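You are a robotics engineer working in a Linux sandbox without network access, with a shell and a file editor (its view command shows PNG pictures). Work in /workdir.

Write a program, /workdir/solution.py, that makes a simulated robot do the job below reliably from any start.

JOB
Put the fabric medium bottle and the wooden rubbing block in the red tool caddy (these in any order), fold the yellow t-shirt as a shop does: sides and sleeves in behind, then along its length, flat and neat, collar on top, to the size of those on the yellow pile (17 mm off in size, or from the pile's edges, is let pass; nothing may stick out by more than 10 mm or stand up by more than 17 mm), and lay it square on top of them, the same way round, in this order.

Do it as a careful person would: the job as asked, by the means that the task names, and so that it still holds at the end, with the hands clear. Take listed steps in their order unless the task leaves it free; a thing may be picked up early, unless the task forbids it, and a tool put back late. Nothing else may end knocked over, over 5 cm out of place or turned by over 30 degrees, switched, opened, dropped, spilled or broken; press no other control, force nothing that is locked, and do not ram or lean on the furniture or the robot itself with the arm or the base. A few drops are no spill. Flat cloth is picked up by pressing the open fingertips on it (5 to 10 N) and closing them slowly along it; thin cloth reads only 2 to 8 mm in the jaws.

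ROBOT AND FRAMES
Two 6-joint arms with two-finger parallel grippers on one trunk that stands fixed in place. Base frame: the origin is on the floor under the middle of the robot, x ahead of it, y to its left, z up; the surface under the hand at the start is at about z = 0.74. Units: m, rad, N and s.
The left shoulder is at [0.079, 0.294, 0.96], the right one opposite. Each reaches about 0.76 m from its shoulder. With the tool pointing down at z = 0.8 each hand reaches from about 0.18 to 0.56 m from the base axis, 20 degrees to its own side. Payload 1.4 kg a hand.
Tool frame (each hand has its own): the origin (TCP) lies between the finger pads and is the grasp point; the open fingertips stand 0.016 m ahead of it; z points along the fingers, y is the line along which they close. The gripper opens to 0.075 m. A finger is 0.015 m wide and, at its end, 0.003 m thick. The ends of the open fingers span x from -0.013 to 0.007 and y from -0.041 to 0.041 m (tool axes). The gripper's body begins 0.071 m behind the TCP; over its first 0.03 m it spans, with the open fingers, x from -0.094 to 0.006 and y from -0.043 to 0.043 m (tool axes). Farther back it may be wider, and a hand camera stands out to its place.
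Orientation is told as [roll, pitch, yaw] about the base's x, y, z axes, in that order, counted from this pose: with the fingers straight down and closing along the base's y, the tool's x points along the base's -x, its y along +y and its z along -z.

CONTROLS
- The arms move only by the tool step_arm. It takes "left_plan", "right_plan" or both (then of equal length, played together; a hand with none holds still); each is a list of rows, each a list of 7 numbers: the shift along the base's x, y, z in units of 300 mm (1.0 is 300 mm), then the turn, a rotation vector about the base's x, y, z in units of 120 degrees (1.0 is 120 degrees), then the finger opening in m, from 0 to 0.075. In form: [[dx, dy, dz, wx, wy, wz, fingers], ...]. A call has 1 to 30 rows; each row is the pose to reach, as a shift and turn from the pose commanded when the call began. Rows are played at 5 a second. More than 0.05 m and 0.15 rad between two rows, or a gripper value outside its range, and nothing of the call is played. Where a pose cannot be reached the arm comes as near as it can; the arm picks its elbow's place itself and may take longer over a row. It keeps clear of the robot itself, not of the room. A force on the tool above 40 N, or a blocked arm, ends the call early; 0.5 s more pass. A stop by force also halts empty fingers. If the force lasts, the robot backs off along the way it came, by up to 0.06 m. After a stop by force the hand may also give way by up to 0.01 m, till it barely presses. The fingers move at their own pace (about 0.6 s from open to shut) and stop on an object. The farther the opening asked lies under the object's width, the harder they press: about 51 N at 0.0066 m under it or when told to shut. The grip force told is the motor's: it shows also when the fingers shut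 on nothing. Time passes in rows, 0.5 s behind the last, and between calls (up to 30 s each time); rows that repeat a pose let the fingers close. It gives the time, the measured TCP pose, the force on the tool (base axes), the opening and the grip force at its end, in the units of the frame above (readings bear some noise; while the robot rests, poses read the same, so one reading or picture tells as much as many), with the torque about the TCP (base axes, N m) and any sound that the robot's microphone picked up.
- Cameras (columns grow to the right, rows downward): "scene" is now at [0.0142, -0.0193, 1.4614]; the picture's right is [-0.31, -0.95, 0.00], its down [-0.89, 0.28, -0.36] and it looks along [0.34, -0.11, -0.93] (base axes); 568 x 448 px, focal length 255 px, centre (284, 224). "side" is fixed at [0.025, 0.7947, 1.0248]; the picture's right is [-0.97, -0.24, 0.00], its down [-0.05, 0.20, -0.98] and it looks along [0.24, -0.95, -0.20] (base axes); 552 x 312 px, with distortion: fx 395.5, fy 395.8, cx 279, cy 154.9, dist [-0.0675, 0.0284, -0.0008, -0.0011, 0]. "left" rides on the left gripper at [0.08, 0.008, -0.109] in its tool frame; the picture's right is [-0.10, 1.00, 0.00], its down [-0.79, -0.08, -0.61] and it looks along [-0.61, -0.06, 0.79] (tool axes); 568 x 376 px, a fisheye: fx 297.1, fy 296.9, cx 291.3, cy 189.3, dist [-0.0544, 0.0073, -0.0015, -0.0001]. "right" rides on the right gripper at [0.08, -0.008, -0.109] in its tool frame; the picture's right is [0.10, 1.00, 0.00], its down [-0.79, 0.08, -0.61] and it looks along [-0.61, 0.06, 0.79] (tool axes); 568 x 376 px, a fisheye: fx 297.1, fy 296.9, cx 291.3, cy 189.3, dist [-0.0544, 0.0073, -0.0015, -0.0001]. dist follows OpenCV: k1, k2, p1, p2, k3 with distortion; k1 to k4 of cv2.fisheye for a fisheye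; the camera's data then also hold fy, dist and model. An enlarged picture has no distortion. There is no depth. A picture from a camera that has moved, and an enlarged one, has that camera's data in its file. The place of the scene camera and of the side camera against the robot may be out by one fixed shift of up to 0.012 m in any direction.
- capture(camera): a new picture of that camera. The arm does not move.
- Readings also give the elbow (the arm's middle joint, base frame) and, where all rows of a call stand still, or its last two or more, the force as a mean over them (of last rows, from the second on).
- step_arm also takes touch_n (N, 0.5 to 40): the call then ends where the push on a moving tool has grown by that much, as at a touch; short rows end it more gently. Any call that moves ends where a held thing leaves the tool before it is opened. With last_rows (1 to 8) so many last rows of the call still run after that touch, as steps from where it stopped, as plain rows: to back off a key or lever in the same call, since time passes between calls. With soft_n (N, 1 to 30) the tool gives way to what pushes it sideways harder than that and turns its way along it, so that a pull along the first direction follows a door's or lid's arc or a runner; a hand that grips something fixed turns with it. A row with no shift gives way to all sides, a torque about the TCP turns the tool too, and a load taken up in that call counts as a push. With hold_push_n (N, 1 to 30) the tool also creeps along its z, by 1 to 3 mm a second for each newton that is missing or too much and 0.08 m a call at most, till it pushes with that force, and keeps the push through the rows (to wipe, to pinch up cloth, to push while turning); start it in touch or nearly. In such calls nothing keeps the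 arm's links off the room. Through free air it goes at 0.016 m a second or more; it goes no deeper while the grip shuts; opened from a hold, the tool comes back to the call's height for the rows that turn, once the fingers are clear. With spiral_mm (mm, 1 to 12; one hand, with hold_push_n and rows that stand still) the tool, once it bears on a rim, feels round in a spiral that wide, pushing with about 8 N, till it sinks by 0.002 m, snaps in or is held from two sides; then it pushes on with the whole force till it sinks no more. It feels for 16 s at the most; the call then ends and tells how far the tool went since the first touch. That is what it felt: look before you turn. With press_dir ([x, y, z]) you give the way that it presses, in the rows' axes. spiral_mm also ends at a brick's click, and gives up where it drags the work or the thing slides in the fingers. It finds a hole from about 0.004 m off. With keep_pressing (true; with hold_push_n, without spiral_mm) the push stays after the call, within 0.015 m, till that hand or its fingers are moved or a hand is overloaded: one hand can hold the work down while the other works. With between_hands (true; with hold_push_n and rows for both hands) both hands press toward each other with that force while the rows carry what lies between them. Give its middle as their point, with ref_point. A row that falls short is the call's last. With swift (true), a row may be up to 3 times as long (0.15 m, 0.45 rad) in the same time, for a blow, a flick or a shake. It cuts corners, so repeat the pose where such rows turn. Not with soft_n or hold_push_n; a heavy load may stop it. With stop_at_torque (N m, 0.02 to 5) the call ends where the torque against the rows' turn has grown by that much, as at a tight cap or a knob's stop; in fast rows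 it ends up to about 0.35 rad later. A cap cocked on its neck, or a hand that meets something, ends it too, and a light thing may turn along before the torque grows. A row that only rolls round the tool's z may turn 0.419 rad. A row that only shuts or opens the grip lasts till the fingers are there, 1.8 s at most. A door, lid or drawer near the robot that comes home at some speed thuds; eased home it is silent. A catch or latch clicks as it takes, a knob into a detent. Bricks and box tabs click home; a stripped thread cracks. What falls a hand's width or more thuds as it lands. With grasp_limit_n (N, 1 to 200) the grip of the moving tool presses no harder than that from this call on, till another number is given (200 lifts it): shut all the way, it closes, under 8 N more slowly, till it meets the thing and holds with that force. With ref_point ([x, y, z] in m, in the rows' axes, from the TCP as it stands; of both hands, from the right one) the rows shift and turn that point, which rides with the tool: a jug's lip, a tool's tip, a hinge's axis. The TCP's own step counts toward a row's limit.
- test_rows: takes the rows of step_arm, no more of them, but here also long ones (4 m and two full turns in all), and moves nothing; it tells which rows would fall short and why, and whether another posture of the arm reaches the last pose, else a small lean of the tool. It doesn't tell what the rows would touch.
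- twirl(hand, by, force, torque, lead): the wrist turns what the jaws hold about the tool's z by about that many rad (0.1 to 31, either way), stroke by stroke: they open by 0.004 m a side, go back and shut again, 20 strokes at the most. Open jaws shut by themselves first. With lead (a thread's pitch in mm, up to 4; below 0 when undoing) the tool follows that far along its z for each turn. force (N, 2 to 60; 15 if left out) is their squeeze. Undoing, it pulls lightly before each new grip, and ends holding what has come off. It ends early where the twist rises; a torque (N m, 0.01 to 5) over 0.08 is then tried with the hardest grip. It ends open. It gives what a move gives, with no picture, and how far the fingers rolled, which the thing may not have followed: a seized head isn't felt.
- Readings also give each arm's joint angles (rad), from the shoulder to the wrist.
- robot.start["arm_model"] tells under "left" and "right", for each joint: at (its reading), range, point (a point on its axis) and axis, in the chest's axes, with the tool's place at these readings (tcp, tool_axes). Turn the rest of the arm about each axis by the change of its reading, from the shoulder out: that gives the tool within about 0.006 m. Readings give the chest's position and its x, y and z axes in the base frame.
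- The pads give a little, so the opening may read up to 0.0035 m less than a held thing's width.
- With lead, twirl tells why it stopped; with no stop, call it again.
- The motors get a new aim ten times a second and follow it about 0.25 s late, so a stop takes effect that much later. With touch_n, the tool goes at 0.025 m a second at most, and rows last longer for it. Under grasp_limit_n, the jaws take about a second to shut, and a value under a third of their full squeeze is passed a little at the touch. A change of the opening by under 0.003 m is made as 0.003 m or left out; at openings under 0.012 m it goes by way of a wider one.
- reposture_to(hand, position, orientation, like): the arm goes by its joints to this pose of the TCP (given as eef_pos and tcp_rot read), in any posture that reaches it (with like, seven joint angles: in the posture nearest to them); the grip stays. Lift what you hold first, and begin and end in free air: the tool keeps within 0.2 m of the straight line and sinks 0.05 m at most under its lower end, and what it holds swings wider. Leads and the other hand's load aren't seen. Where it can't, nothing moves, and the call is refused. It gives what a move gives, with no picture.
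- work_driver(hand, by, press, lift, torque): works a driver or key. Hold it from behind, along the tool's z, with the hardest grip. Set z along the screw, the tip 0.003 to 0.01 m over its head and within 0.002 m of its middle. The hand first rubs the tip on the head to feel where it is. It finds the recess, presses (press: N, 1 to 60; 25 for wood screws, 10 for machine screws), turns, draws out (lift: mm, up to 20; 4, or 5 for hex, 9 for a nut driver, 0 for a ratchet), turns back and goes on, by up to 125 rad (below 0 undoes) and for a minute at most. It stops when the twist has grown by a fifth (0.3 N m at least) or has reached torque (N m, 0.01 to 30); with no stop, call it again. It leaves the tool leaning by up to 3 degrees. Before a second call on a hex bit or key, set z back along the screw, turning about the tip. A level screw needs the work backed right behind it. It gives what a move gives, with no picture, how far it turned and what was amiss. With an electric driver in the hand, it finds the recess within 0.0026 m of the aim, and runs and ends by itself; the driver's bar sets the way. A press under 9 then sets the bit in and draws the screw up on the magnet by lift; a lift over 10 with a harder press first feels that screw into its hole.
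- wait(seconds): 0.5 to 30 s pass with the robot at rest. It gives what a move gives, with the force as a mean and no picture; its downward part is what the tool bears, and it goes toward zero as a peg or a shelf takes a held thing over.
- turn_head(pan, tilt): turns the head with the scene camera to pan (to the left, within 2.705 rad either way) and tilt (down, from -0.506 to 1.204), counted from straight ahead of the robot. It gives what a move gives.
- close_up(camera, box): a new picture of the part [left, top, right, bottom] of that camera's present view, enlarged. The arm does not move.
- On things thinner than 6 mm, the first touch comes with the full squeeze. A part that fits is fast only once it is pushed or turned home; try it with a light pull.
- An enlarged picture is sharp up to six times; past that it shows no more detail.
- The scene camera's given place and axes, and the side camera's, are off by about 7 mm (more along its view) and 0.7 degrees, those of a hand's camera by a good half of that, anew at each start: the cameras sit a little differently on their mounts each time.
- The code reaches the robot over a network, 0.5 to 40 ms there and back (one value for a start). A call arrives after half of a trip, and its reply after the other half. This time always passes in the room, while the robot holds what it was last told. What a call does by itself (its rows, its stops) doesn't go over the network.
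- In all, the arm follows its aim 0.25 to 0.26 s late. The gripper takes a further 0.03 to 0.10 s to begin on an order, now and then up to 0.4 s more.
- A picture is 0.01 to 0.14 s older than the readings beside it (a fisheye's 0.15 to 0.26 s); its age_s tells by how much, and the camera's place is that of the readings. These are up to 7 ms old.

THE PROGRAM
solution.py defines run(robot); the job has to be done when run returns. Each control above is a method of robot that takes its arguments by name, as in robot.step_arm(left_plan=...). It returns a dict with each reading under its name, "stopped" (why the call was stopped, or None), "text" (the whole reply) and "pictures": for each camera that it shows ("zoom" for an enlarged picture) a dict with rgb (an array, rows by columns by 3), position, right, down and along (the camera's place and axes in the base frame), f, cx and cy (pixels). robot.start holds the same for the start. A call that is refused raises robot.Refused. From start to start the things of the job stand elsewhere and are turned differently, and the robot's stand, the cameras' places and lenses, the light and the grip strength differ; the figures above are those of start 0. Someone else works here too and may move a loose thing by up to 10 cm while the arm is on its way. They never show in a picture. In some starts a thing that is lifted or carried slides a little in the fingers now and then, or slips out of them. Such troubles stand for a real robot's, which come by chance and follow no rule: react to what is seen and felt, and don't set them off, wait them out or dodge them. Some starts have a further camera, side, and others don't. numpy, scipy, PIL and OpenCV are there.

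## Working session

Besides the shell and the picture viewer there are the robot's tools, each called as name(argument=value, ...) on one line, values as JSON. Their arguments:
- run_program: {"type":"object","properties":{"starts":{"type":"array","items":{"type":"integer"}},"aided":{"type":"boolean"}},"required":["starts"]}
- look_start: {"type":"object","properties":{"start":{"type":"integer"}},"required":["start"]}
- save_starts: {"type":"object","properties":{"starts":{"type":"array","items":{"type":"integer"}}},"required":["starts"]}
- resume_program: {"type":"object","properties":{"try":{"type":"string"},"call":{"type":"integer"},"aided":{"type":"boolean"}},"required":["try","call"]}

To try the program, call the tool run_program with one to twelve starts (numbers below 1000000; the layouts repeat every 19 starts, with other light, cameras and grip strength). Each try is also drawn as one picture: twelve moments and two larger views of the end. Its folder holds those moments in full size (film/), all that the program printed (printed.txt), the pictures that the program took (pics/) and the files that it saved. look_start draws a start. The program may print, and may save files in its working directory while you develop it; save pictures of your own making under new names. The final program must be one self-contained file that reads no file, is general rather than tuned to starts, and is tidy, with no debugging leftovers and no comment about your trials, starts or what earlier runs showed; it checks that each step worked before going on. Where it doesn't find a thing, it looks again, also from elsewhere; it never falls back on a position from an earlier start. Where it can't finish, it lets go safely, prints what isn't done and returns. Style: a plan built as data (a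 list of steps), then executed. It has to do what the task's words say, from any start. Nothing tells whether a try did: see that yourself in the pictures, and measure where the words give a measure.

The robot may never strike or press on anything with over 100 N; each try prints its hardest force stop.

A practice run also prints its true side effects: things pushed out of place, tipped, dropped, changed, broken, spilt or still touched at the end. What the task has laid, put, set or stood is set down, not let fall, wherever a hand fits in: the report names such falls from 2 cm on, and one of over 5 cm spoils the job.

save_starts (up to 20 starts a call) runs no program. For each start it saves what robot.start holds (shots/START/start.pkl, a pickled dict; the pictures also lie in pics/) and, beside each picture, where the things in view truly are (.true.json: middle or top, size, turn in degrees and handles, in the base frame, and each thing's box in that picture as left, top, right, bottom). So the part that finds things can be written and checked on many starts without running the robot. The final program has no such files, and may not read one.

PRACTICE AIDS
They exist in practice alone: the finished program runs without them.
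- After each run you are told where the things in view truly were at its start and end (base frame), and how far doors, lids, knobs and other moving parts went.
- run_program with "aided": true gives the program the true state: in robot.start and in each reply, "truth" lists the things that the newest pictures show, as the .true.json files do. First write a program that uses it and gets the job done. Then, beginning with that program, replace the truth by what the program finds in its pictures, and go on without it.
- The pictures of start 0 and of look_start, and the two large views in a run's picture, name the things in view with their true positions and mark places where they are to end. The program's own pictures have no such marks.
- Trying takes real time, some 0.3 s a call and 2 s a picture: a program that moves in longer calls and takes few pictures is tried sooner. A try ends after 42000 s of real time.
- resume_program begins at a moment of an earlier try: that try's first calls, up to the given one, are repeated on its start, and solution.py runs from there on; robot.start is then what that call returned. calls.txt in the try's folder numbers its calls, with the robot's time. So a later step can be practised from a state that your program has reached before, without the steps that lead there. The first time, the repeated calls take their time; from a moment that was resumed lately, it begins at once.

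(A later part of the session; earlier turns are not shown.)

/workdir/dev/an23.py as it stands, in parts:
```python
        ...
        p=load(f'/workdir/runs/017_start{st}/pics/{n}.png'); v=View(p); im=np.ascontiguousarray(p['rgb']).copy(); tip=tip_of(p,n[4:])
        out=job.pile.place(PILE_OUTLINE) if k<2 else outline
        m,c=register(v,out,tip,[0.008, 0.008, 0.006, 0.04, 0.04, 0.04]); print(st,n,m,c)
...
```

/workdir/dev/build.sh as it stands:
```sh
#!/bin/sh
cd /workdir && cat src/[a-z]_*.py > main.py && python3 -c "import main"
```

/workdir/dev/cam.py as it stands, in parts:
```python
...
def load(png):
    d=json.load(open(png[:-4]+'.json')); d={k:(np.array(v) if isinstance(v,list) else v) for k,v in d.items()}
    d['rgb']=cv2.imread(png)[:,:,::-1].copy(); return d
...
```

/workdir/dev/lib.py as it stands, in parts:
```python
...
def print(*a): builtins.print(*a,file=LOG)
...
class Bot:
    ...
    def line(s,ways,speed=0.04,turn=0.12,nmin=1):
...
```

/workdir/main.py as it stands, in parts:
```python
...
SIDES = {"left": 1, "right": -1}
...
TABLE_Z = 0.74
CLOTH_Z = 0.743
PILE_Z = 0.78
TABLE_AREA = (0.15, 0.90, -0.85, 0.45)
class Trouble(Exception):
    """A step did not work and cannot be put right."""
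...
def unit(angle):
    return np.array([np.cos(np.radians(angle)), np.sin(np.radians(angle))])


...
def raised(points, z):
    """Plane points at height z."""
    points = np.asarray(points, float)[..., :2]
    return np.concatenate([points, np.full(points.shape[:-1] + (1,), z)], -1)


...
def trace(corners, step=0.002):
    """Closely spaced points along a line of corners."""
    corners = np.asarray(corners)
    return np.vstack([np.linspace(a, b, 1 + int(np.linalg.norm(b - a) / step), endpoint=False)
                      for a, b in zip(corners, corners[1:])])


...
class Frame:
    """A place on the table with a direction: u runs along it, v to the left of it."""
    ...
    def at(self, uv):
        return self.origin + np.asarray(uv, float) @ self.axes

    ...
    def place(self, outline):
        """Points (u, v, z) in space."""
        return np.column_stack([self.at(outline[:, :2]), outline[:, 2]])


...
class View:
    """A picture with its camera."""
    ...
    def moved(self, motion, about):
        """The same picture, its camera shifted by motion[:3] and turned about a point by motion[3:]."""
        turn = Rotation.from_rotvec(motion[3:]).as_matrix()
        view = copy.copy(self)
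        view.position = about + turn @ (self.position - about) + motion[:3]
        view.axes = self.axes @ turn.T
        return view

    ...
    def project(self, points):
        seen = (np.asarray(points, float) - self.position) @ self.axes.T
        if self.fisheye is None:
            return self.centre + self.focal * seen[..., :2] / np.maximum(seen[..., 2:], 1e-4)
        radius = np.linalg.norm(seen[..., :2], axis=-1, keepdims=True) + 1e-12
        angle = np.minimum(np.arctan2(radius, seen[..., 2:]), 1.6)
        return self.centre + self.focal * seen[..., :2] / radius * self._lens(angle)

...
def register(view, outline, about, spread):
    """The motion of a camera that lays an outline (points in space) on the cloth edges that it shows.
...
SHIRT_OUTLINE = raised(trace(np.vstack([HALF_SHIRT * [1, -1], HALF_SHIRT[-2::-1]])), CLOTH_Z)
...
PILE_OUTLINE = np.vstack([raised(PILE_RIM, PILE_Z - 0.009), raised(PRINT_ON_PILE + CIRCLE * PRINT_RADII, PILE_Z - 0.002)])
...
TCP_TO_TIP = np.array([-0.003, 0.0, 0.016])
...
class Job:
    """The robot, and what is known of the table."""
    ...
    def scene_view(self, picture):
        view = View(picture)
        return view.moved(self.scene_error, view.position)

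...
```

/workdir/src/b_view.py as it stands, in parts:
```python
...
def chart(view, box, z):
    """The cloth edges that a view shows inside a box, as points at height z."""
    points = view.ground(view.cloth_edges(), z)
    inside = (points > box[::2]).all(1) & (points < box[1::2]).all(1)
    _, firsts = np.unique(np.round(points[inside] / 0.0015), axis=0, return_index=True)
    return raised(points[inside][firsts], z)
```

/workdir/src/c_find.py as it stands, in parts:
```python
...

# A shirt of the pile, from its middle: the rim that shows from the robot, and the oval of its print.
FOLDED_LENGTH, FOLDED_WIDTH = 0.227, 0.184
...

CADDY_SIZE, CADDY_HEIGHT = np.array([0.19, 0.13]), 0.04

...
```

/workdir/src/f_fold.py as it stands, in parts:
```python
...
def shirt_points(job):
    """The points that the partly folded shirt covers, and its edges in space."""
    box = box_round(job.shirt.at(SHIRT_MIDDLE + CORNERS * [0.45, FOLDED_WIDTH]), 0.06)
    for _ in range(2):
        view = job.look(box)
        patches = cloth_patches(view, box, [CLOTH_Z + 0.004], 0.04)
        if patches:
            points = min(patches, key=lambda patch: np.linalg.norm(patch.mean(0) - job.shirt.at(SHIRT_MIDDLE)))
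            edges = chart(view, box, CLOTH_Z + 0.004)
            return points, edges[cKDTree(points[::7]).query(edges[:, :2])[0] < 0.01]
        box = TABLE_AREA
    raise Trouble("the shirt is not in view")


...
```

View /workdir/dev/t.png

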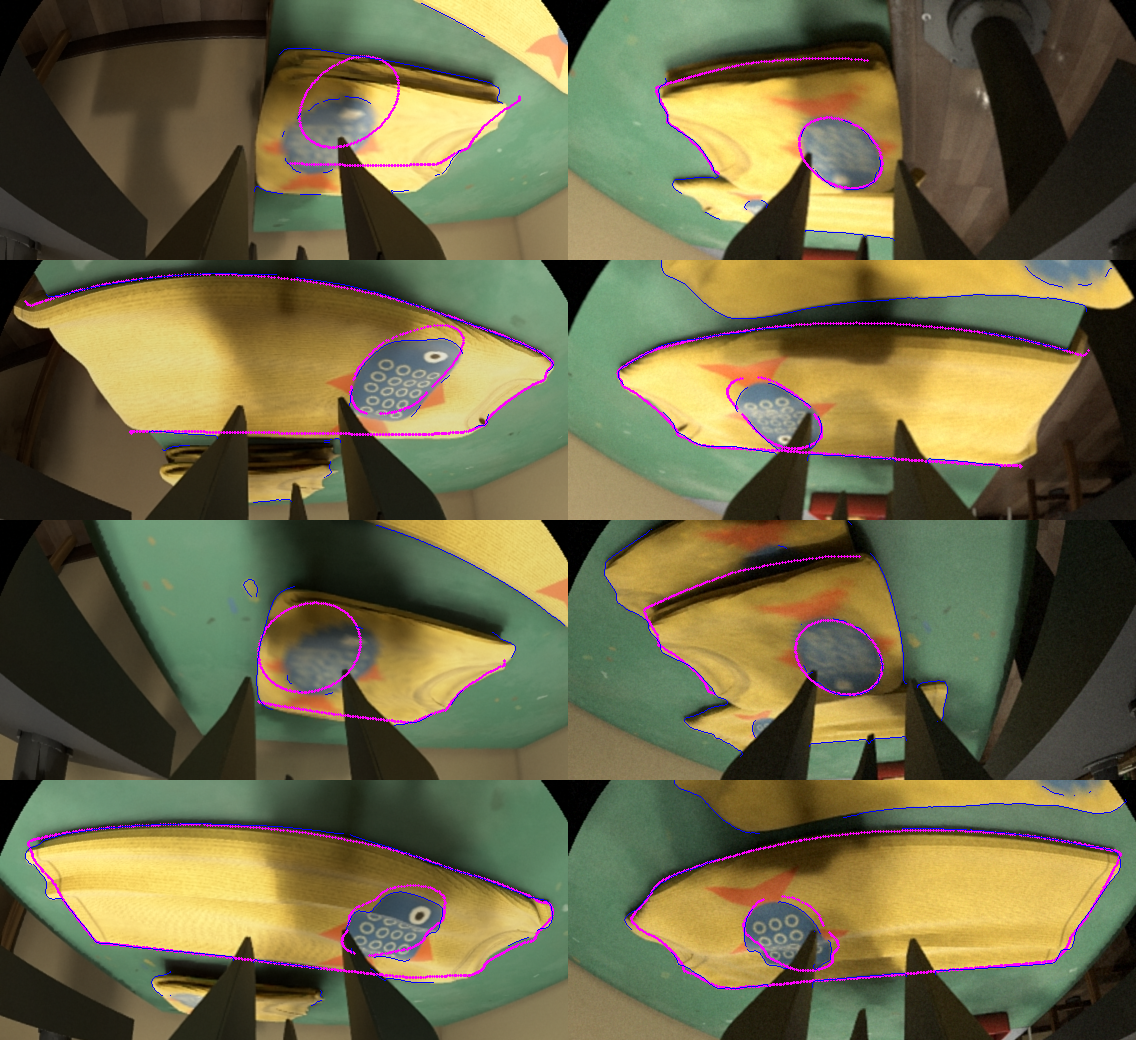

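```bash
cd /workdir; cat dev/kin.py | head -70; python3 -c "
import pickle,numpy as np
s=pickle.load(open('shots/0/start.pkl','rb')); print(s['arm_model']['left']); print(s['left_joint angles'])"
```

```text
import numpy as np
from scipy.spatial.transform import Rotation as Rot
DOWN=np.diag([-1.,1.,-1.])
def rot(yaw=0.,pitch=0.,roll=0.):
    """yaw about base z; pitch>0 leans finger tips outward (toward tool's body side)"""
    return (Rot.from_euler('z',yaw)*Rot.from_euler('y',-pitch)*Rot.from_euler('x',roll)).as_matrix()@DOWN
LO=np.array([-2.583,-1.536,0.035,-1.536,0.035,-2.059]);HI=np.array([3.019,2.059,3.054,1.536,3.107,2.059])
def ik(side,p,R):
    s=1 if side=='left' else -1
    w=np.asarray(p)+R@np.array([-0.044,0,-0.1663])-np.array([0.06,0.3*s,0.96])
    az=np.arctan2(w[1],w[0]); r=np.hypot(w[0],w[1])-0.02
    M=Rot.from_euler('z',-az).as_matrix()@R@DOWN
    # M = Ry(a) Rx(b) Rz(c)
    a,b,c=Rot.from_matrix(M).as_euler('YXZ')
    r4=r+0.074*np.sin(a); z4=w[2]+0.074*np.cos(a)
    L1=0.264;L2=np.hypot(0.245,0.06);d=np.hypot(r4,z4)
    slack=L1+L2-d
    ce=np.clip((d*d-L1*L1-L2*L2)/(2*L1*L2),-1,1);e=np.arccos(ce)
    q2=np.arctan2(r4,z4)-np.arctan2(L2*np.sin(e),L1+L2*np.cos(e))
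    q3=e+np.arctan2(0.06,0.245)
    q4=a+np.pi-q2-q3
    q=np.array([-s*az,q2,q3,q4,np.pi/2+s*b,s*c])
    return q,slack,float(min((q-LO).min(),(HI-q).min()))
if __name__=='__main__':
    import pickle
    d=pickle.load(open('shots/0/start.pkl','rb'))
    for side in('left','right'):
        R=Rot.from_euler('xyz',d[side+'_tcp_rot']).as_matrix()@DOWN
        print(ik(side,d[side+'_eef_pos'],R),d[side+'_joint angles'])
    # reach map: max x for each y, for tool yaw/pitch
    print('right hand, z=0.756; x range per y')
    for yaw,pitch in [(0,0),(0,20),(0,35),(90,0),(90,25),(90,-25),(-90,0),(-90,25),(-90,-25),(180,0),(180,-30),(45,30),(30,35)]:
        out=[]
        for y in np.arange(-0.7,0.31,0.1):
            ok=[x for x in np.arange(0.15,0.85,0.005) if (lambda r:r[1]>0.008 and r[2]>0.03)(ik('right',[x,y,0.756],rot(np.radians(yaw),np.radians(pitch))))]
            out.append('%.2f-%.2f'%(min(ok),max(ok)) if ok else '    -    ')
        print('%4d %3d '%(yaw,pitch),' '.join(out))
    print('         ',' '.join('%9.1f'%y for y in np.arange(-0.7,0.31,0.1)))
{'at': [0.29775, 0.25168, 0.0, 1.55596, 1.3254, 1.57603, 0.28728], 'range': [[-2.58309, 3.01942], [-1.53589, 2.05949], [0.0, 0.0], [0.03491, 3.05433], [-1.53589, 1.53589], [0.03491, 3.10669], [-2.05949, 2.05949]], 'point': [[0.06, 0.3, -0.0409], [0.0791, 0.2941, 0.0], [0.0791, 0.2941, 0.0], [0.142, 0.2748, 0.2557], [0.3831, 0.2008, 0.2565], [0.4215, 0.189, 0.1828], [0.3841, 0.2007, 0.1472]], 'axis': [[0.0, 0.0, -1.0], [0.2934, 0.956, 0.0], [0.0, 0.0, 0.0], [0.2934, 0.956, 0.0], [0.2934, 0.956, 0.0], [0.9559, -0.2934, 0.0085], [-0.0097, -0.0025, 1.0]], 'slides': [False, False, False, False, False, False, False], 'tcp': [0.3413, 0.2015, 0.0158], 'tool_axes': [[-0.9999, 0.0105, -0.0097], [0.0105, 0.9999, 0.0027], [0.0097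, 0.0025, -1.0]]}
[0.298, 0.251, 0.0, 1.557, 1.325, 1.576, 0.288]
```

```bash
cd /workdir; cat > dev/an24.py <<'E'
"""hand errors in joint space"""
import sys,pickle,glob,time; sys.path[:0]=['/workdir/dev','/workdir']
from cam import load
import main as M, kin
from main import *
np.set_printoptions(precision=1,suppress=True,linewidth=200)
LAY=[(.193,-.14),(.243,-.19),(.293,-.29),(.193,-.19),(.343,-.14),(.193,-.19),(.243,-.14),(.293,-.19),(.293,-.24),(.343,-.19),(.243,-.19),(.243,-.24),(.193,-.24),(.343,-.14),(.293,-.29),(.243,-.24),(.293,-.14),(.193,-.24),(.193,-.09)]
def pose_of(p,hand):
    s=1 if hand=='left' else -1
    A=np.array([[-.10*s,1,0],[-.79,-.08*s,-.61],[-.61,-.06*s,.79]]); W=np.array([p['right'],p['down'],p['along']])
    u,_,vt=np.linalg.svd(W.T@A); R=u@vt
    return p['position']+R@(TCP_TO_TIP-np.array([.08,.008*s,-.109])),R
res=[]
for d in sorted(glob.glob('/workdir/runs/01[78]_start*')):
    st=int(d.split('start')[1]); sh=Frame(np.array(LAY[st%19]),0.); print(d)
    for f in sorted(glob.glob(d+'/pics/*_left.png')):
        n=int(f.split('/')[-1][:3])
        if n==0 or n>(70 if '018' in d else 60): continue
        hand='left'; p=load(f); tip,R=pose_of(p,hand); out=sh.place(SHIRT_OUTLINE); S=[0.012,0.012,0.012,0.05,0.05,0.05]
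        m,k=M.register(M.View(p),out,tip,S)
        R2=Rotation.from_rotvec(m[3:]).as_matrix()@R
        q=kin.ik(hand,tip-R@TCP_TO_TIP,R)[0]; q2=kin.ik(hand,tip+m[:3]-R2@TCP_TO_TIP,R2)[0]
        res.append((st,d,q,m,R,tip))
        print('  q',np.degrees(q).round(),'shift',m[:3]*1000,'rot',np.degrees(m[3:]),'toolshift',R.T@m[:3]*1000,'toolrot',np.degrees(R.T@m[3:]),'dq',np.degrees(q2-q))
pickle.dump(res,open('dev/errs.pkl','wb'))
E
python3 dev/an24.py | cut -c1-210 | head -75
```

```text
/workdir/runs/017_start10
  q [49. 49. 53. 74. 91. 19.] shift [ 9.7 10.3  2.1] rot [ 0.6 -0.   1.9] toolshift [-3.4 13.7 -1.9] toolrot [-0.7  0.3 -1.8] dq [-1.6  0.2 -0.8  1.   0.4  0.2]
  q [48. 40. 73. 66. 90. 15.] shift [6.8 8.1 2.3] rot [ 0.3 -1.3  1.8] toolshift [-1.3 10.5 -2.2] toolrot [-1.  -0.9 -1.8] dq [-1.  -1.2  1.4 -0.8  1.2  0.7]
  q [40. 38. 83. 60. 90. 30.] shift [5.5 4.6 1.6] rot [ 1.9  2.2 -0.2] toolshift [-4.5  5.5 -1.6] toolrot [-1.4  2.5  0.2] dq [-0.9  3.3 -5.4  5.   0.1 -1.1]
  q [34. 57. 52. 70. 90. 53.] shift [9.5 9.2 2.6] rot [1.1 0.1 0.4] toolshift [-12.1   5.6  -2.5] toolrot [-1.1 -0.3 -0.4] dq [-1.2  2.  -4.5  3.1  0.9 -0.8]
/workdir/runs/017_start17
  q [56. 52. 47. 76. 89. 27.] shift [ -3.2 -14.5   7.8] rot [-3.8 -5.7  1.1] toolshift [ -4.8 -14.7  -6.7] toolrot [ 0.5 -6.9 -0.7] dq [ 2.3 -6.3  9.3 -9.3  3.2  3. ]
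  q [57. 33. 83. 65. 90. 16.] shift [ -9.6 -23.9  -1.3] rot [-4.5 -4.3  0.2] toolshift [ -8.5 -24.4   1.1] toolrot [ 0.6 -6.2 -0.2] dq [ 3.5 -2.8  3.9 -7.1  1.5  3.6]
  q [45. 34. 89. 56. 90. 34.] shift [ -9.5 -19.7   4.2] rot [-2.6 -4.  -3.1] toolshift [  5.5 -21.2  -4.1] toolrot [ 1.8 -4.4  3.1] dq [ 3.6 -2.9  3.2 -4.9  1.1  0.5]
  q [29. 57. 50. 70. 91. 28.] shift [10.8 -8.9 16.8] rot [-3.1 -8.1  0.1] toolshift [-11.5  -8.9 -16.4] toolrot [ 3.  -8.1 -0.2] dq [  0.8  -8.5  11.5 -11.5   1.3   0.7]
  q [31. 54. 63. 65. 91. 30.] shift [ 3.5 -6.3 12.6] rot [-2.3 -7.2  0.1] toolshift [ -3.4  -5.7 -12.9] toolrot [ 2.2 -7.2 -0.4] dq [ 1.1 -8.  10.6 -9.9  1.8  1.2]
/workdir/runs/017_start18
  q [44. 26. 92. 61. 90. 14.] shift [4.4 6.9 2.5] rot [-1.4 -0.8  2.8] toolshift [-0.4  8.2 -2.4] toolrot [ 0.7 -1.4 -2.8] dq [-1.7 -2.1  2.3 -1.7 -0.4  1.1]
  q [ 36.   6. 121.  54.  90. -25.] shift [-2.1 -0.9  1.4] rot [-1.7  1.3  3.2] toolshift [ 0.2 -2.3 -1.4] toolrot [ 2.  -0.9 -3.2] dq [-1.5 -0.2 -0.2  0.5 -2.2  1.7]
  q [ 30.  18. 114.  49.  90.  19.] shift [ 1.5 -2.9 -2. ] rot [-1.   0.5  0.1] toolshift [-2.  -2.6  2. ] toolrot [ 1.1  0.3 -0.1] dq [-0.3  0.7 -0.4 -0.4 -1.1 -0.3]
  q [ 31.  23. 110.  48.  91.  26.] shift [3.4 6.2 6.1] rot [-0.6 -0.6  2.1] toolshift [-2.8  6.6 -6. ] toolrot [ 0.6 -0.6 -2.1] dq [-1.6 -1.5  0.5  0.2 -0.2  0.5]
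/workdir/runs/017_start2
  q [51. 51. 50. 56. 90. 23.] shift [ 1.7  0.1 -6.2] rot [ 2.5 -1.   0.7] toolshift [0.8 1.8 6.1] toolrot [-2.7  0.2  0.3] dq [ 0.7  2.4 -3.4  2.3  2.7  0.4]
  q [54. 45. 62. 72. 90. 16.] shift [10.8 -8.1 -4.5] rot [-0.7 -4.4  0.6] toolshift [-13.3   0.3   5. ] toolrot [-2.1 -3.9 -0.5] dq [ 0.7 -0.3  1.3 -4.   3.2  1.1]
  q [53. 45. 62. 71. 90. 16.] shift [  9.1 -12.1  -7.5] rot [-0.4 -3.9  0.2] toolshift [-14.3  -4.1   8. ] toolrot [-2.  -3.4 -0.1] dq [ 1.1  1.  -0.5 -3.2  2.9  1.2]
  q [43. 54. 51. 70. 90. 32.] shift [ 1.2 -7.4 -6.5] rot [ 2.  -1.7 -2.5] toolshift [-2.1 -6.8  6.9] toolrot [-2.1 -1.2  2.7] dq [ 1.6  2.8 -3.8  1.2  2.6 -1.1]
  q [38. 57. 48. 61. 91. 17.] shift [11.3 -6.  -1.4] rot [ 1.1 -4.1  0.6] toolshift [-12.   -1.3   4.4] toolrot [-2.6 -3.4  0.2] dq [ 1.   0.6 -0.5 -2.5  3.7  0.6]
/workdir/runs/017_start4
  q [37. 50. 51. 71. 91.  7.] shift [15.4 12.8  4.5] rot [1.6 1.5 3.4] toolshift [-7.7 18.7 -3.4] toolrot [-1.2  2.1 -3.2] dq [ -2.2   6.4 -12.7   8.5   0.6   1.1]
  q [29. 46. 63. 70. 91.  9.] shift [14.7 16.2 11.7] rot [ 0.4 -1.8  3.4] toolshift [ -9.   20.2 -11.3] toolrot [-1.1 -1.5 -3.4] dq [-2.4 -0.4 -2.1  1.1  1.2  1. ]
  q [29. 51. 62. 67. 90. 18.] shift [ 8.2  2.5 -5.2] rot [ 1.6  1.  -1.4] toolshift [-7.5  4.   5.3] toolrot [-1.4  1.3  1.4] dq [-0.3  4.4 -6.7  3.9  1.  -1.6]
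  q [19. 57. 52. 54. 97. 25.] shift [10.5 16.4 10.2] rot [0.5 0.4 1.6] toolshift [-15.  15.  -6.] toolrot [-1.   0.3 -1.4] dq [-1.9  2.5 -7.2  5.1  0.3 -0.4]
  q [30. 40. 88. 44. 99. 41.] shift [ 3.1 12.5 -0.1] rot [ 1.1 -0.6  1.3] toolshift [-5.3 11.6  1.4] toolrot [-1.3 -0.8 -1.1] dq [-1.1 -0.6  1.1 -0.4  1.3  0. ]
/workdir/runs/017_start9
  q [42. 51. 49. 67. 92. 12.] shift [13.8 12.3 -8.6] rot [ 2.   2.4 -1.5] toolshift [-3.8 17.7  9.5] toolrot [-0.2  3.   1.6] dq [ -2.1   6.7 -10.7   6.9  -0.8  -3.6]
  q [35. 50. 51. 74. 91. 11.] shift [ 18.   -2.8 -13.9] rot [ 0.5 -0.2 -2.8] toolshift [-16.2   5.   15.5] toolrot [-0.2  0.   2.8] dq [-0.6  6.4 -8.5  2.2  0.2 -3.4]
  q [32. 55. 50. 75. 90. 21.] shift [ 11.7  -2.  -18.5] rot [ 0.6  1.4 -7.5] toolshift [-11.6   0.3  18.7] toolrot [-0.2  1.5  7.5] dq [ -0.    8.2 -11.    4.4  -0.2  -7.5]
  q [30. 55. 49. 58. 98. 23.] shift [18.5 11.2 -4.1] rot [ 1.2 -0.  -2.4] toolshift [-15.1  12.9   9.5] toolrot [-0.3  0.1  2.7] dq [-1.8  5.1 -8.6  3.5 -0.2 -4.3]
  q [36. 43. 77. 52. 99. 46.] shift [ 22.1   4.3 -16.4] rot [ 0.7  1.4 -6.9] toolshift [-18.3   0.   20.9] toolrot [0.6 1.1 7. ] dq [-2.   6.1 -7.1  1.1 -1.5 -8.9]
/workdir/runs/018_start1
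  q [48. 50. 52. 76. 90. 18.] shift [11.4  3.1  0.9] rot [-0.4 -3.8  1. ] toolshift [-8.3  8.4 -0.6] toolrot [-1.6 -3.5 -0.9] dq [-0.3 -2.5  4.  -4.2  2.7  0.5]
  q [53. 25. 94. 59. 90. 15.] shift [ 8.3  3.7 -0.2] rot [ 0.2 -2.8  1. ] toolshift [-4.3  8.   0.3] toolrot [-1.9 -2.1 -0.9] dq [-0.3 -1.1  1.4 -1.9  2.4  0.6]
  q [40. 36. 85. 58. 90. 29.] shift [ 0.4 -4.  -4.2] rot [ 1.3 -0.8 -2.7] toolshift [-1.1 -3.9  4.2] toolrot [-1.4 -0.6  2.7] dq [ 1.3  1.2 -1.1  0.   1.5 -1.5]
  q [27. 45. 72. 62. 91. 71.] shift [ 6.5 15.9  6.9] rot [ 3.4 -2.  -1.8] toolshift [-15.8   6.9  -6.6] toolrot [-1.  -3.9  1.8] dq [-0.5 -1.  -0.4  0.9  4.  -2.3]
  q [39. 39. 89. 53. 90. 52.] shift [ 1.5  0.2 -0.9] rot [ 2.  -0.4  0.9] toolshift [-1.5 -0.1  0.9] toolrot [-1.9 -0.8 -0.9] dq [ 0.6  1.1 -1.7  1.7  1.8  1.5]
/workdir/runs/018_start11
  q [52. 52. 48. 71. 88. 23.] shift [0.4 2.7 2.8] rot [-0.  -2.6  2.2] toolshift [ 0.5  2.4 -3.1] toolrot [-1.5 -2.5 -1.8] dq [ 0.5 -3.5  5.6 -3.8  2.4  2.3]
  q [56. 34. 82. 65. 89. 16.] shift [ 0.2 -3.2  1.5] rot [-2.1 -2.9  2.2] toolshift [-2.2 -2.3 -1.6] toolrot [-0.2 -3.6 -2.2] dq [ 0.5 -3.1  3.9 -4.2  1.2  2.7]
  q [42. 49. 65. 69. 89. 31.] shift [-2.2 -7.5  0.9] rot [-1.3 -1.9 -0.9] toolshift [ 0.7 -7.8 -0.9] toolrot [ 0.8 -2.1  0.9] dq [ 1.1 -1.8  2.6 -3.1  0.4  0.2]
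  q [34. 49. 66. 64. 91. 60.] shift [3.4 1.6 6. ] rot [-0.4 -2.8  0.9] toolshift [-3.9 -0.1 -5.9] toolrot [ 1.6 -2.3 -0.9] dq [ 0.1 -3.   3.7 -3.2  1.3  0.9]
  q [42. 45. 78. 58. 90. 55.] shift [ 2.  -3.  -1.6] rot [-0.8 -1.5  3.2] toolshift [-1.3 -3.4  1.6] toolrot [ 1.1 -1.2 -3.2] dq [ 0.1 -1.2  2.3 -2.7  0.4  3.3]
/workdir/runs/018_start12
  q [57. 52. 48. 77. 90. 27.] shift [12.9 19.4  4.6] rot [ 0.4 -1.5  1.1] toolshift [-1.6 23.2 -4.8] toolrot [-1.1 -1.1 -1. ] dq [-2.1 -4.   6.  -2.6  1.4 -1.1]
  q [58. 41. 73. 75. 88. 16.] shift [4.3 1.9 1.6] rot [ 1.3 -0.1 -0. ] toolshift [-1.7  4.2 -1.9] toolrot [-1.   0.8 -0.2] dq [-0.3  1.3 -2.3  2.1  0.8 -0.2]
  q [47. 42. 78. 64. 87. 36.] shift [0.1 3.7 1.7] rot [ 1.9  2.2 -5.6] toolshift [ 0.7  3.6 -1.7] toolrot [-1.9  2.5  5.5] dq [ 0.2  3.3 -5.4  5.2  0.1 -5.4]
  q [44. 52. 61. 65. 91. 54.] shift [ 9.5 20.1  6.2] rot [ 1.8 -0.9 -0.7] toolshift [-13.2  17.9  -6. ] toolrot [-1.6 -1.2  0.8] dq [-1.8 -1.4  1.   1.   1.9 -2.5]
  q [49. 39. 87. 54. 90. 61.] shift [ 4.8  4.3 -1.9] rot [ 2.2  2.8 -0.8] toolshift [-5.6  3.3  1.9] toolrot [-2.8  2.3  0.8] dq [-1.1  3.8 -5.6  5.3 -0.5 -1.9]
/workdir/runs/018_start13
  q [35. 52. 48. 72. 88.  6.] shift [4.6 4.6 9.5] rot [-0.5 -2.2  1.2] toolshift [-3.2  5.8 -9.3] toolrot [-0.8 -2.2 -1. ] dq [-0.4 -2.9  3.1 -2.3  1.   0.7]
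  q [29. 32. 87. 60. 90.  8.] shift [10.   4.1 14.2] rot [-2.6 -5.2  1.2] toolshift [ -8.2   7.4 -14. ] toolrot [ 0.6 -5.8 -1.2] dq [-1.2 -5.1  4.  -4.7  0.2 -0.1]
  q [24. 47. 68. 64. 90. 13.] shift [ 0.4 -6.   3.3] rot [-1.3 -1.9 -2.2] toolshift [-1.6 -5.8 -3.2] toolrot [ 0.9 -2.1  2.2] dq [ 0.7 -2.   2.5 -2.8 -0.4 -1.5]
  q [ 21.  59.  48.  60. 102.  41.] shift [ 7.1  7.7 15.6] rot [-1.2 -3.6 -0.9] toolshift [-13.8   4.4 -12.1] toolrot [ 2.6 -2.9  0.1] dq [-1.1 -5.1  6.7 -5.7 -0.5 -2. ]
  q [28. 41. 85. 46. 98. 41.] shift [10.9  1.5  3. ] rot [-0.8 -1.4  0.9] toolshift [-11.3  -1.   -0.9] toolrot [ 0.9 -1.1 -1.1] dq [-0.9  0.1 -0.9 -0.8 -0.1  0.1]
/workdir/runs/018_start14
  q [52. 52. 49. 58. 92. 23.] shift [-8.8 -4.5  0.6] rot [-1.  -0.3 -2.3] toolshift [ 5.1 -8.3 -1.6] toolrot [ 1.5 -0.5  2. ] dq [ 0.8 -2.1  3.9 -2.8 -0.9 -1.2]
  q [46. 52. 49. 73. 91. 14.] shift [  1.4 -14.    0.9] rot [-4.2 -3.2 -1.7] toolshift [ -8.8 -11.1  -0. ] toolrot [ 2.  -5.   1.6] dq [ 0.9 -4.3  7.5 -8.5 -0.7 -0.8]
  q [42. 58. 47. 72. 92. 31.] shift [ -3.1 -12.6  -4.3] rot [-3.  -1.4 -3.1] toolshift [  0.9 -13.    4.3] toolrot [ 2.9 -1.9  2.9] dq [ 1.  -2.4  5.4 -6.1 -1.5 -2.1]
  q [ 35.  59.  49.  47. 103.  27.] shift [ 5.1 -9.4 12.4] rot [-2.5 -3.9 -2.1] toolshift [-10.9  -9.   -8.1] toolrot [ 2.9 -4.1  0.9] dq [ 0.4 -4.1  6.5 -7.4 -0.6 -1.6]
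  q [ 49.  46.  77.  46. 108.  57.] shift [ -1.6 -11.2   6.7] rot [-1.2 -1.7 -4.3] toolshift [  0.8 -10.8  -7.5] toolrot [ 2.9 -1.5  3.5] dq [ 1.1 -1.5  1.5 -3.1 -0.2 -3.4]
/workdir/runs/018_start15
  q [53. 52. 47. 74. 90. 23.] shift [ 4.6 -7.7 -1.7] rot [-0.7 -0.5 -1. ] toolshift [-7.6 -4.3  2.8] toolrot [ 0.5 -0.7  0.9] dq [ 0.1  2.1 -3.6  0.6 -0.2 -0.8]
  q [44. 38. 75. 66. 89. -6.] shift [ 5.5 -5.7  6.6] rot [-2.9 -1.7  0.8] toolshift [-8.1  0.4 -6.4] toolrot [ 0.5 -3.4 -0.8] dq [-0.4 -2.   1.3 -2.7 -0.9  0.5]
  q [43. 43. 75. 61. 90. 32.] shift [ 4.6 -6.6  5.3] rot [-0.4  0.  -5.5] toolshift [-5.8 -5.6 -5.2] toolrot [0.4 0.  5.5] dq [ 0.5  1.9 -4.6  2.5 -0.3 -5. ]
  q [44. 56. 55. 67. 91. 37.] shift [13.   2.4  5.9] rot [-1.6 -3.  -0.9] toolshift [-12.8   3.9  -5.5] toolrot [ 1.3 -3.1  0.8] dq [-0.9 -2.4  2.8 -3.7  0.8 -1.8]
  q [44. 43. 82. 56. 90. 54.] shift [  2.6 -14.6  -0.8] rot [-0.7  1.1 -4.3] toolshift [  0.1 -14.9   0.5] toolrot [0.4 1.2 4.4] dq [ 0.9  3.8 -6.3  2.9 -1.2 -3.5]
/workdir/runs/018_start16
  q [40. 49. 54. 75. 90. 11.] shift [ 9.1 15.4  2.9] rot [-0.6 -1.2  0.6] toolshift [-0.4 17.8 -2.9] toolrot [-0.1 -1.4 -0.6] dq [-2.1 -2.8  4.1 -2.7  0.2 -1.5]
  q [39. 27. 91. 60. 90. 11.] shift [ 8.7 12.6  2.4] rot [-0.  -0.8  0.5] toolshift [-1.8 15.2 -2.4] toolrot [-0.4 -0.7 -0.5] dq [-2.1 -1.   0.8 -0.5  0.4 -1.6]
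  q [32. 41. 77. 60. 90. 20.] shift [-3.5 -0.4 -6.1] rot [ 0.6  1.8 -4. ] toolshift [ 3.5 -1.   6. ] toolrot [-0.1  1.8  4. ] dq [ 0.4  1.9 -1.5  1.4 -0.5 -3.5]
  q [23. 42. 79. 58. 90. 25.] shift [ 8.2 11.5  4.8] rot [ 0.7 -1.3 -0.8] toolshift [-8.7 11.2 -4.6] toolrot [-0.6 -1.3  0.8] dq [-1.3 -0.6 -0.3 -0.1  1.  -2.1]
```

```bash
cd /workdir
cat > dev/an25.py <<'E'
import sys,pickle; sys.path[:0]=['/workdir/dev','/workdir']
from cam import load
from main import *
np.set_printoptions(precision=4,suppress=True)
def tip_of(p,hand):
    s=1 if hand=='left' else -1
    A=np.array([[-.10*s,1,0],[-.79,-.08*s,-.61],[-.61,-.06*s,.79]]); W=np.array([p['right'],p['down'],p['along']])
    u,_,vt=np.linalg.svd(W.T@A); R=u@vt
    return p['position']+R@(TCP_TO_TIP-np.array([.08,.008*s,-.109]))
def ortho(p,v,fr,z):
    g=np.stack(np.meshgrid(np.arange(.15,-.15,-.0008),np.arange(.14,-.14,-.0008),indexing='ij'),-1)
    px=(v.project(raised(fr.at(g),z))-.5).astype(np.float32)
    im=cv2.remap(np.ascontiguousarray(p['rgb']),px[...,0],px[...,1],cv2.INTER_LINEAR)
    for k in np.arange(-.1,.11,.1):
        cv2.line(im,(0,int((.15-k)/.0008)),(999,int((.15-k)/.0008)),(0,0,0),1); cv2.line(im,(int((.14-k)/.0008),0),(int((.14-k)/.0008),999),(0,0,0),1)
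    for q in PILE_OUTLINE: cv2.circle(im,(int((.14-q[1])/.0008),int((.15-q[0])/.0008)),1,(255,0,255),-1)
    return im
rows=[]
for st,n,z in ((4,'116_right','110'),(18,'147_right','141')):
    d=pickle.load(open(f'/workdir/runs/017_start{st}/state6.pkl','rb'))
    job=Job.__new__(Job); job.__dict__.update(d)
    p=load(f'/workdir/runs/017_start{st}/pics/{z}_zoom.png'); v=job.scene_view(p)
    row=[ortho(p,v,job.pile,.771),ortho(p,v,job.pile,.743)]
    p=load(f'/workdir/runs/017_start{st}/pics/{n}.png'); v=View(p); tip=tip_of(p,'right')
    m,c=register(v,job.pile.place(PILE_OUTLINE),tip,[0.008, 0.008, 0.006, 0.04, 0.04, 0.04]); v=v.moved(m,tip)
    row+=[ortho(p,v,job.pile,.771),ortho(p,v,job.pile,.778)]
    rows.append(np.hstack(row))
cv2.imwrite('dev/t.png',np.vstack(rows)[...,::-1])
E
python3 dev/an25.py
```

```text
(no output)
```

View /workdir/dev/t.png

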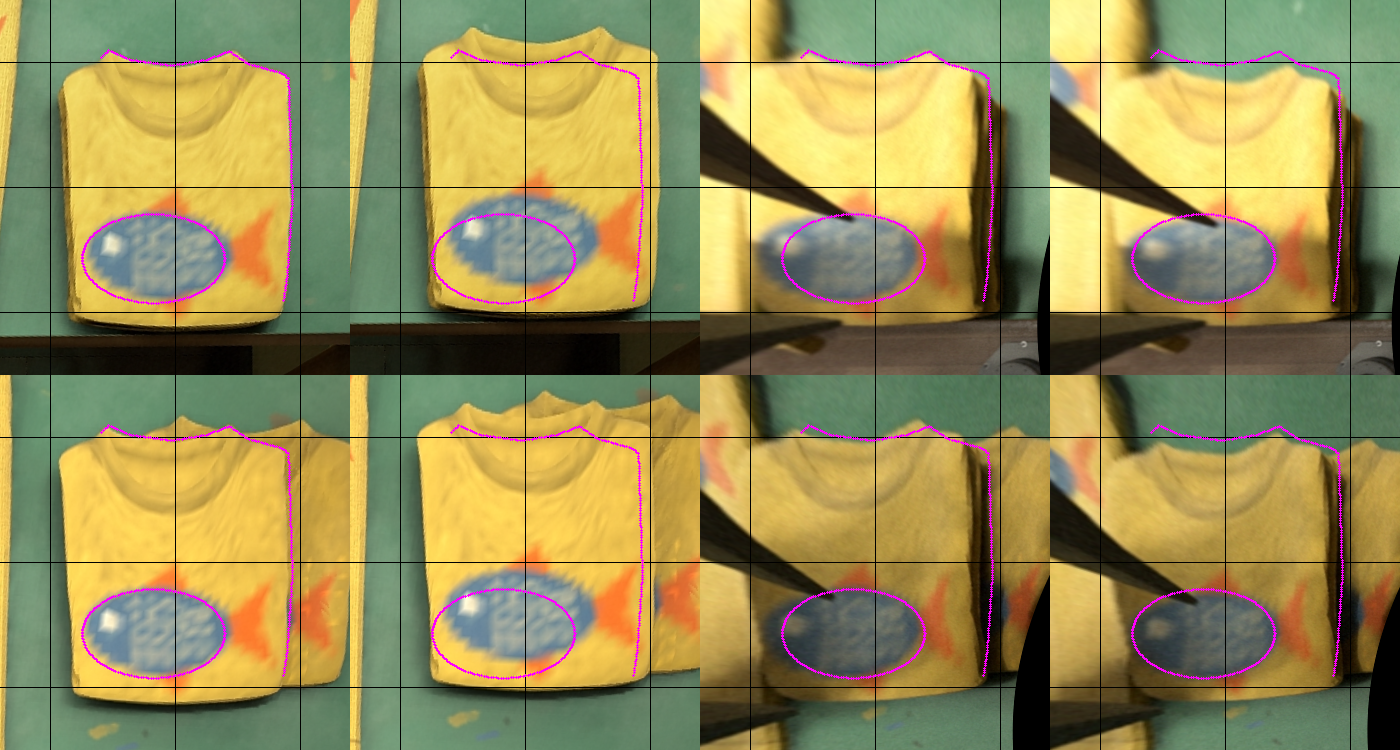

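```bash
cd /workdir; python3 - <<'E'
s=open('src/c_find.py').read()
old=s[s.index("# A shirt of the pile, from"):s.index("CADDY_SIZE, CADDY_HEIGHT")]
new='''# A shirt of the pile, from its middle: its four sides and the oval of its print.
FOLDED_LENGTH, FOLDED_WIDTH = 0.227, 0.184
PRINT_ON_PILE, PRINT_RADII = np.array([-0.057, 0.017]), np.array([0.0355, 0.057])
CIRCLE = unit(np.arange(0, 360, 2)).T
PILE_FLANKS = {1: trace([(-0.1, 0.08), (0.085, 0.089)]),
               -1: trace([(-0.09, -0.087), (-0.07, -0.09), (-0.01, -0.094), (0.087, -0.091)])}
PILE_COLLAR = trace([(0.087, -0.091), (0.0914, -0.085), (0.099, -0.058), (0.109, -0.044), (0.102, -0.025),
                     (0.0974, 0.002), (0.102, 0.035), (0.1095, 0.053), (0.103, 0.06)])
PILE_FOLD = trace([(-0.103, 0.08), (-0.109, 0.04), (-0.112, 0), (-0.109, -0.05), (-0.1, -0.082)])
PILE_TOP = np.vstack([raised(PILE_COLLAR, PILE_Z - 0.009), raised(PRINT_ON_PILE + CIRCLE * PRINT_RADII, PILE_Z - 0.002)])
# The pile's outline for the scene camera, and for a camera low on its left (1) or right (-1).
PILE_OUTLINE = np.vstack([PILE_TOP, raised(PILE_FLANKS[-1], PILE_Z - 0.009)])
PILE_FROM = {side: np.vstack([PILE_TOP, raised(PILE_FOLD, PILE_Z - 0.007), raised(PILE_FLANKS[-side], PILE_Z - 0.003),
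                              raised(PILE_FLANKS[side], TABLE_Z + 0.006)]) for side in (1, -1)}

'''
s=s.replace(old,new); open('src/c_find.py','w').write(s)
s=open('dev/an23.py').read()
s=s.replace("out=job.pile.place(PILE_OUTLINE) if k<2 else outline","""out=job.pile.place(PILE_FROM[SIDES[n[4:]]]) if k<2 else outline""")
open('dev/an23.py','w').write(s)
s=open('src/f_fold.py').read()
old=s[s.index("            edges = chart(view, box, CLOTH_Z + 0.004)"):s.index("        box = TABLE_AREA\n    raise Trouble(\"the shirt is not in view\")")]
new='''            inside, outline = cKDTree(points[::7]), []
            for z, inner in ((CLOTH_Z + 0.004, False), (CLOTH_Z + 0.011, True)):
                edges = chart(view, box, z)
                cover = inside.query_ball_point(edges[:, :2], 0.01, return_length=True)
                outline.append(edges[(cover > 0) & ((cover > 36) == inner)])
            return points, np.vstack(outline)
'''
s=s.replace(old,new); open('src/f_fold.py','w').write(s)
E
sh dev/build.sh; python3 dev/an23.py
```

```text
4 115_left [ 0.0035  0.0108 -0.0139  0.0662  0.0419  0.0756] 508
4 116_right [-0.0009 -0.0163  0.0051 -0.0037 -0.064  -0.0205] 284
4 119_left [-0.0132 -0.0221 -0.0051  0.0911  0.0275  0.0553] 820
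4 120_right [-0.0005 -0.0056  0.0022  0.0125 -0.0688 -0.0096] 842
18 146_left [-0.0071 -0.0353 -0.0019  0.0072  0.0219  0.1074] 318
18 147_right [-0.0012  0.0055 -0.0002 -0.0055  0.0349 -0.0718] 452
18 150_left [-0.0099 -0.007  -0.0038  0.0215  0.0154  0.0493] 988
18 151_right [-0.0062 -0.0007 -0.0003 -0.0472  0.0365 -0.0881] 1082
```

View /workdir/dev/t.png

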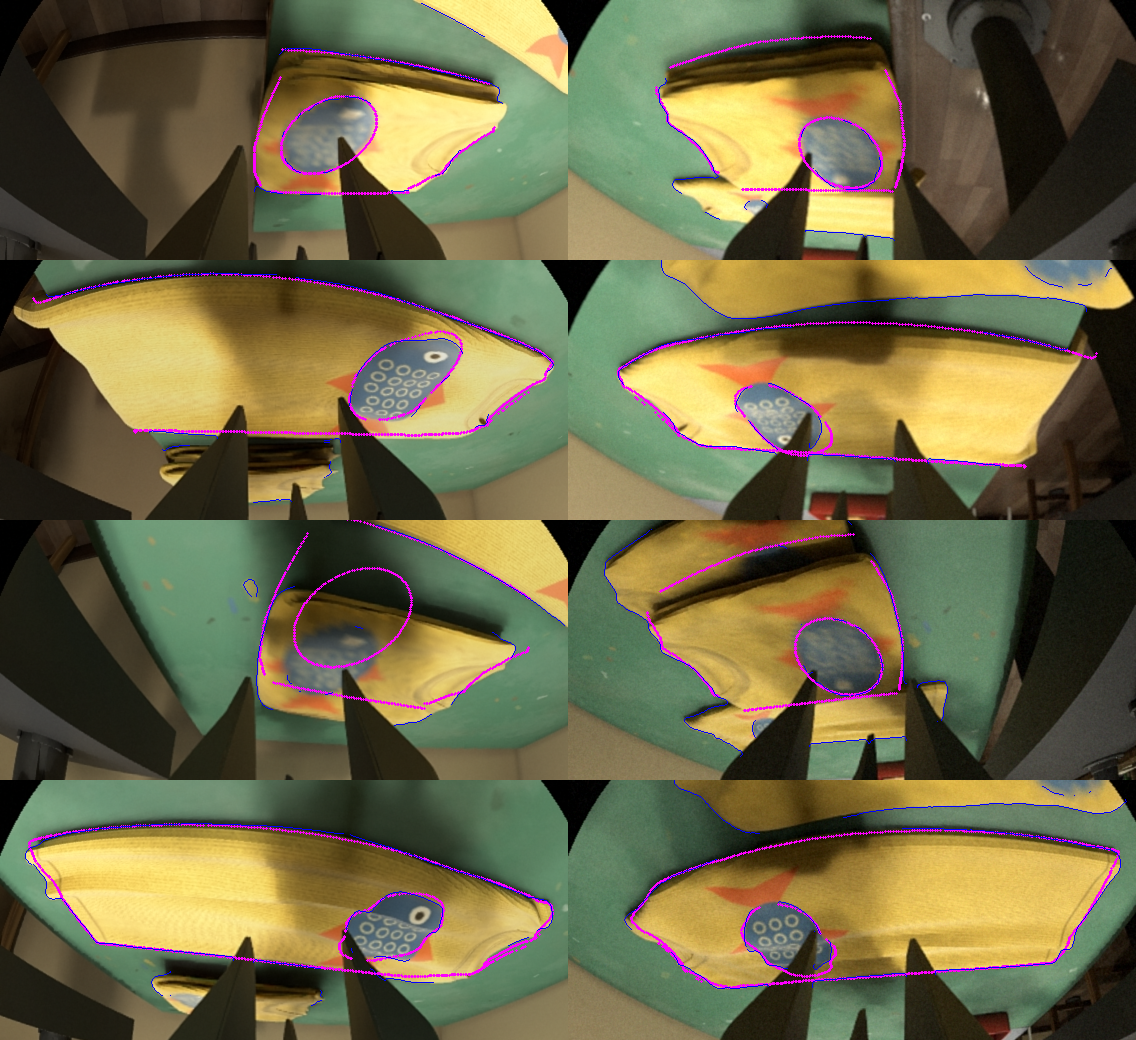

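```bash
cd /workdir; ls runs/017_start18/film; python3 - <<'E'
import cv2,numpy as np
a=cv2.imread('runs/017_start4/film/09_138s.png'); print(a.shape)
b=cv2.imread('runs/017_start4/film/08_115s.png')
import glob
fs=sorted(glob.glob('runs/017_start18/film/*'))
ims=[cv2.imread(f) for f in ['runs/017_start4/film/09_138s.png','runs/017_start4/film/08_115s.png',fs[8],fs[9]]]
ims=[cv2.resize(i[60:330,150:560],None,fx=1.8,fy=1.8,interpolation=cv2.INTER_CUBIC) for i in ims]
cv2.imwrite('dev/t.png',np.vstack([np.hstack(ims[:2]),np.hstack(ims[2:])]))
E
```

```text
00_0s.png
01_11s.png
02_25s.png
03_42s.png
04_62s.png
05_81s.png
06_93s.png
07_115s.png
08_142s.png
09_175s.png
10_196s.png
11_218s.png
(400, 640, 3)
```

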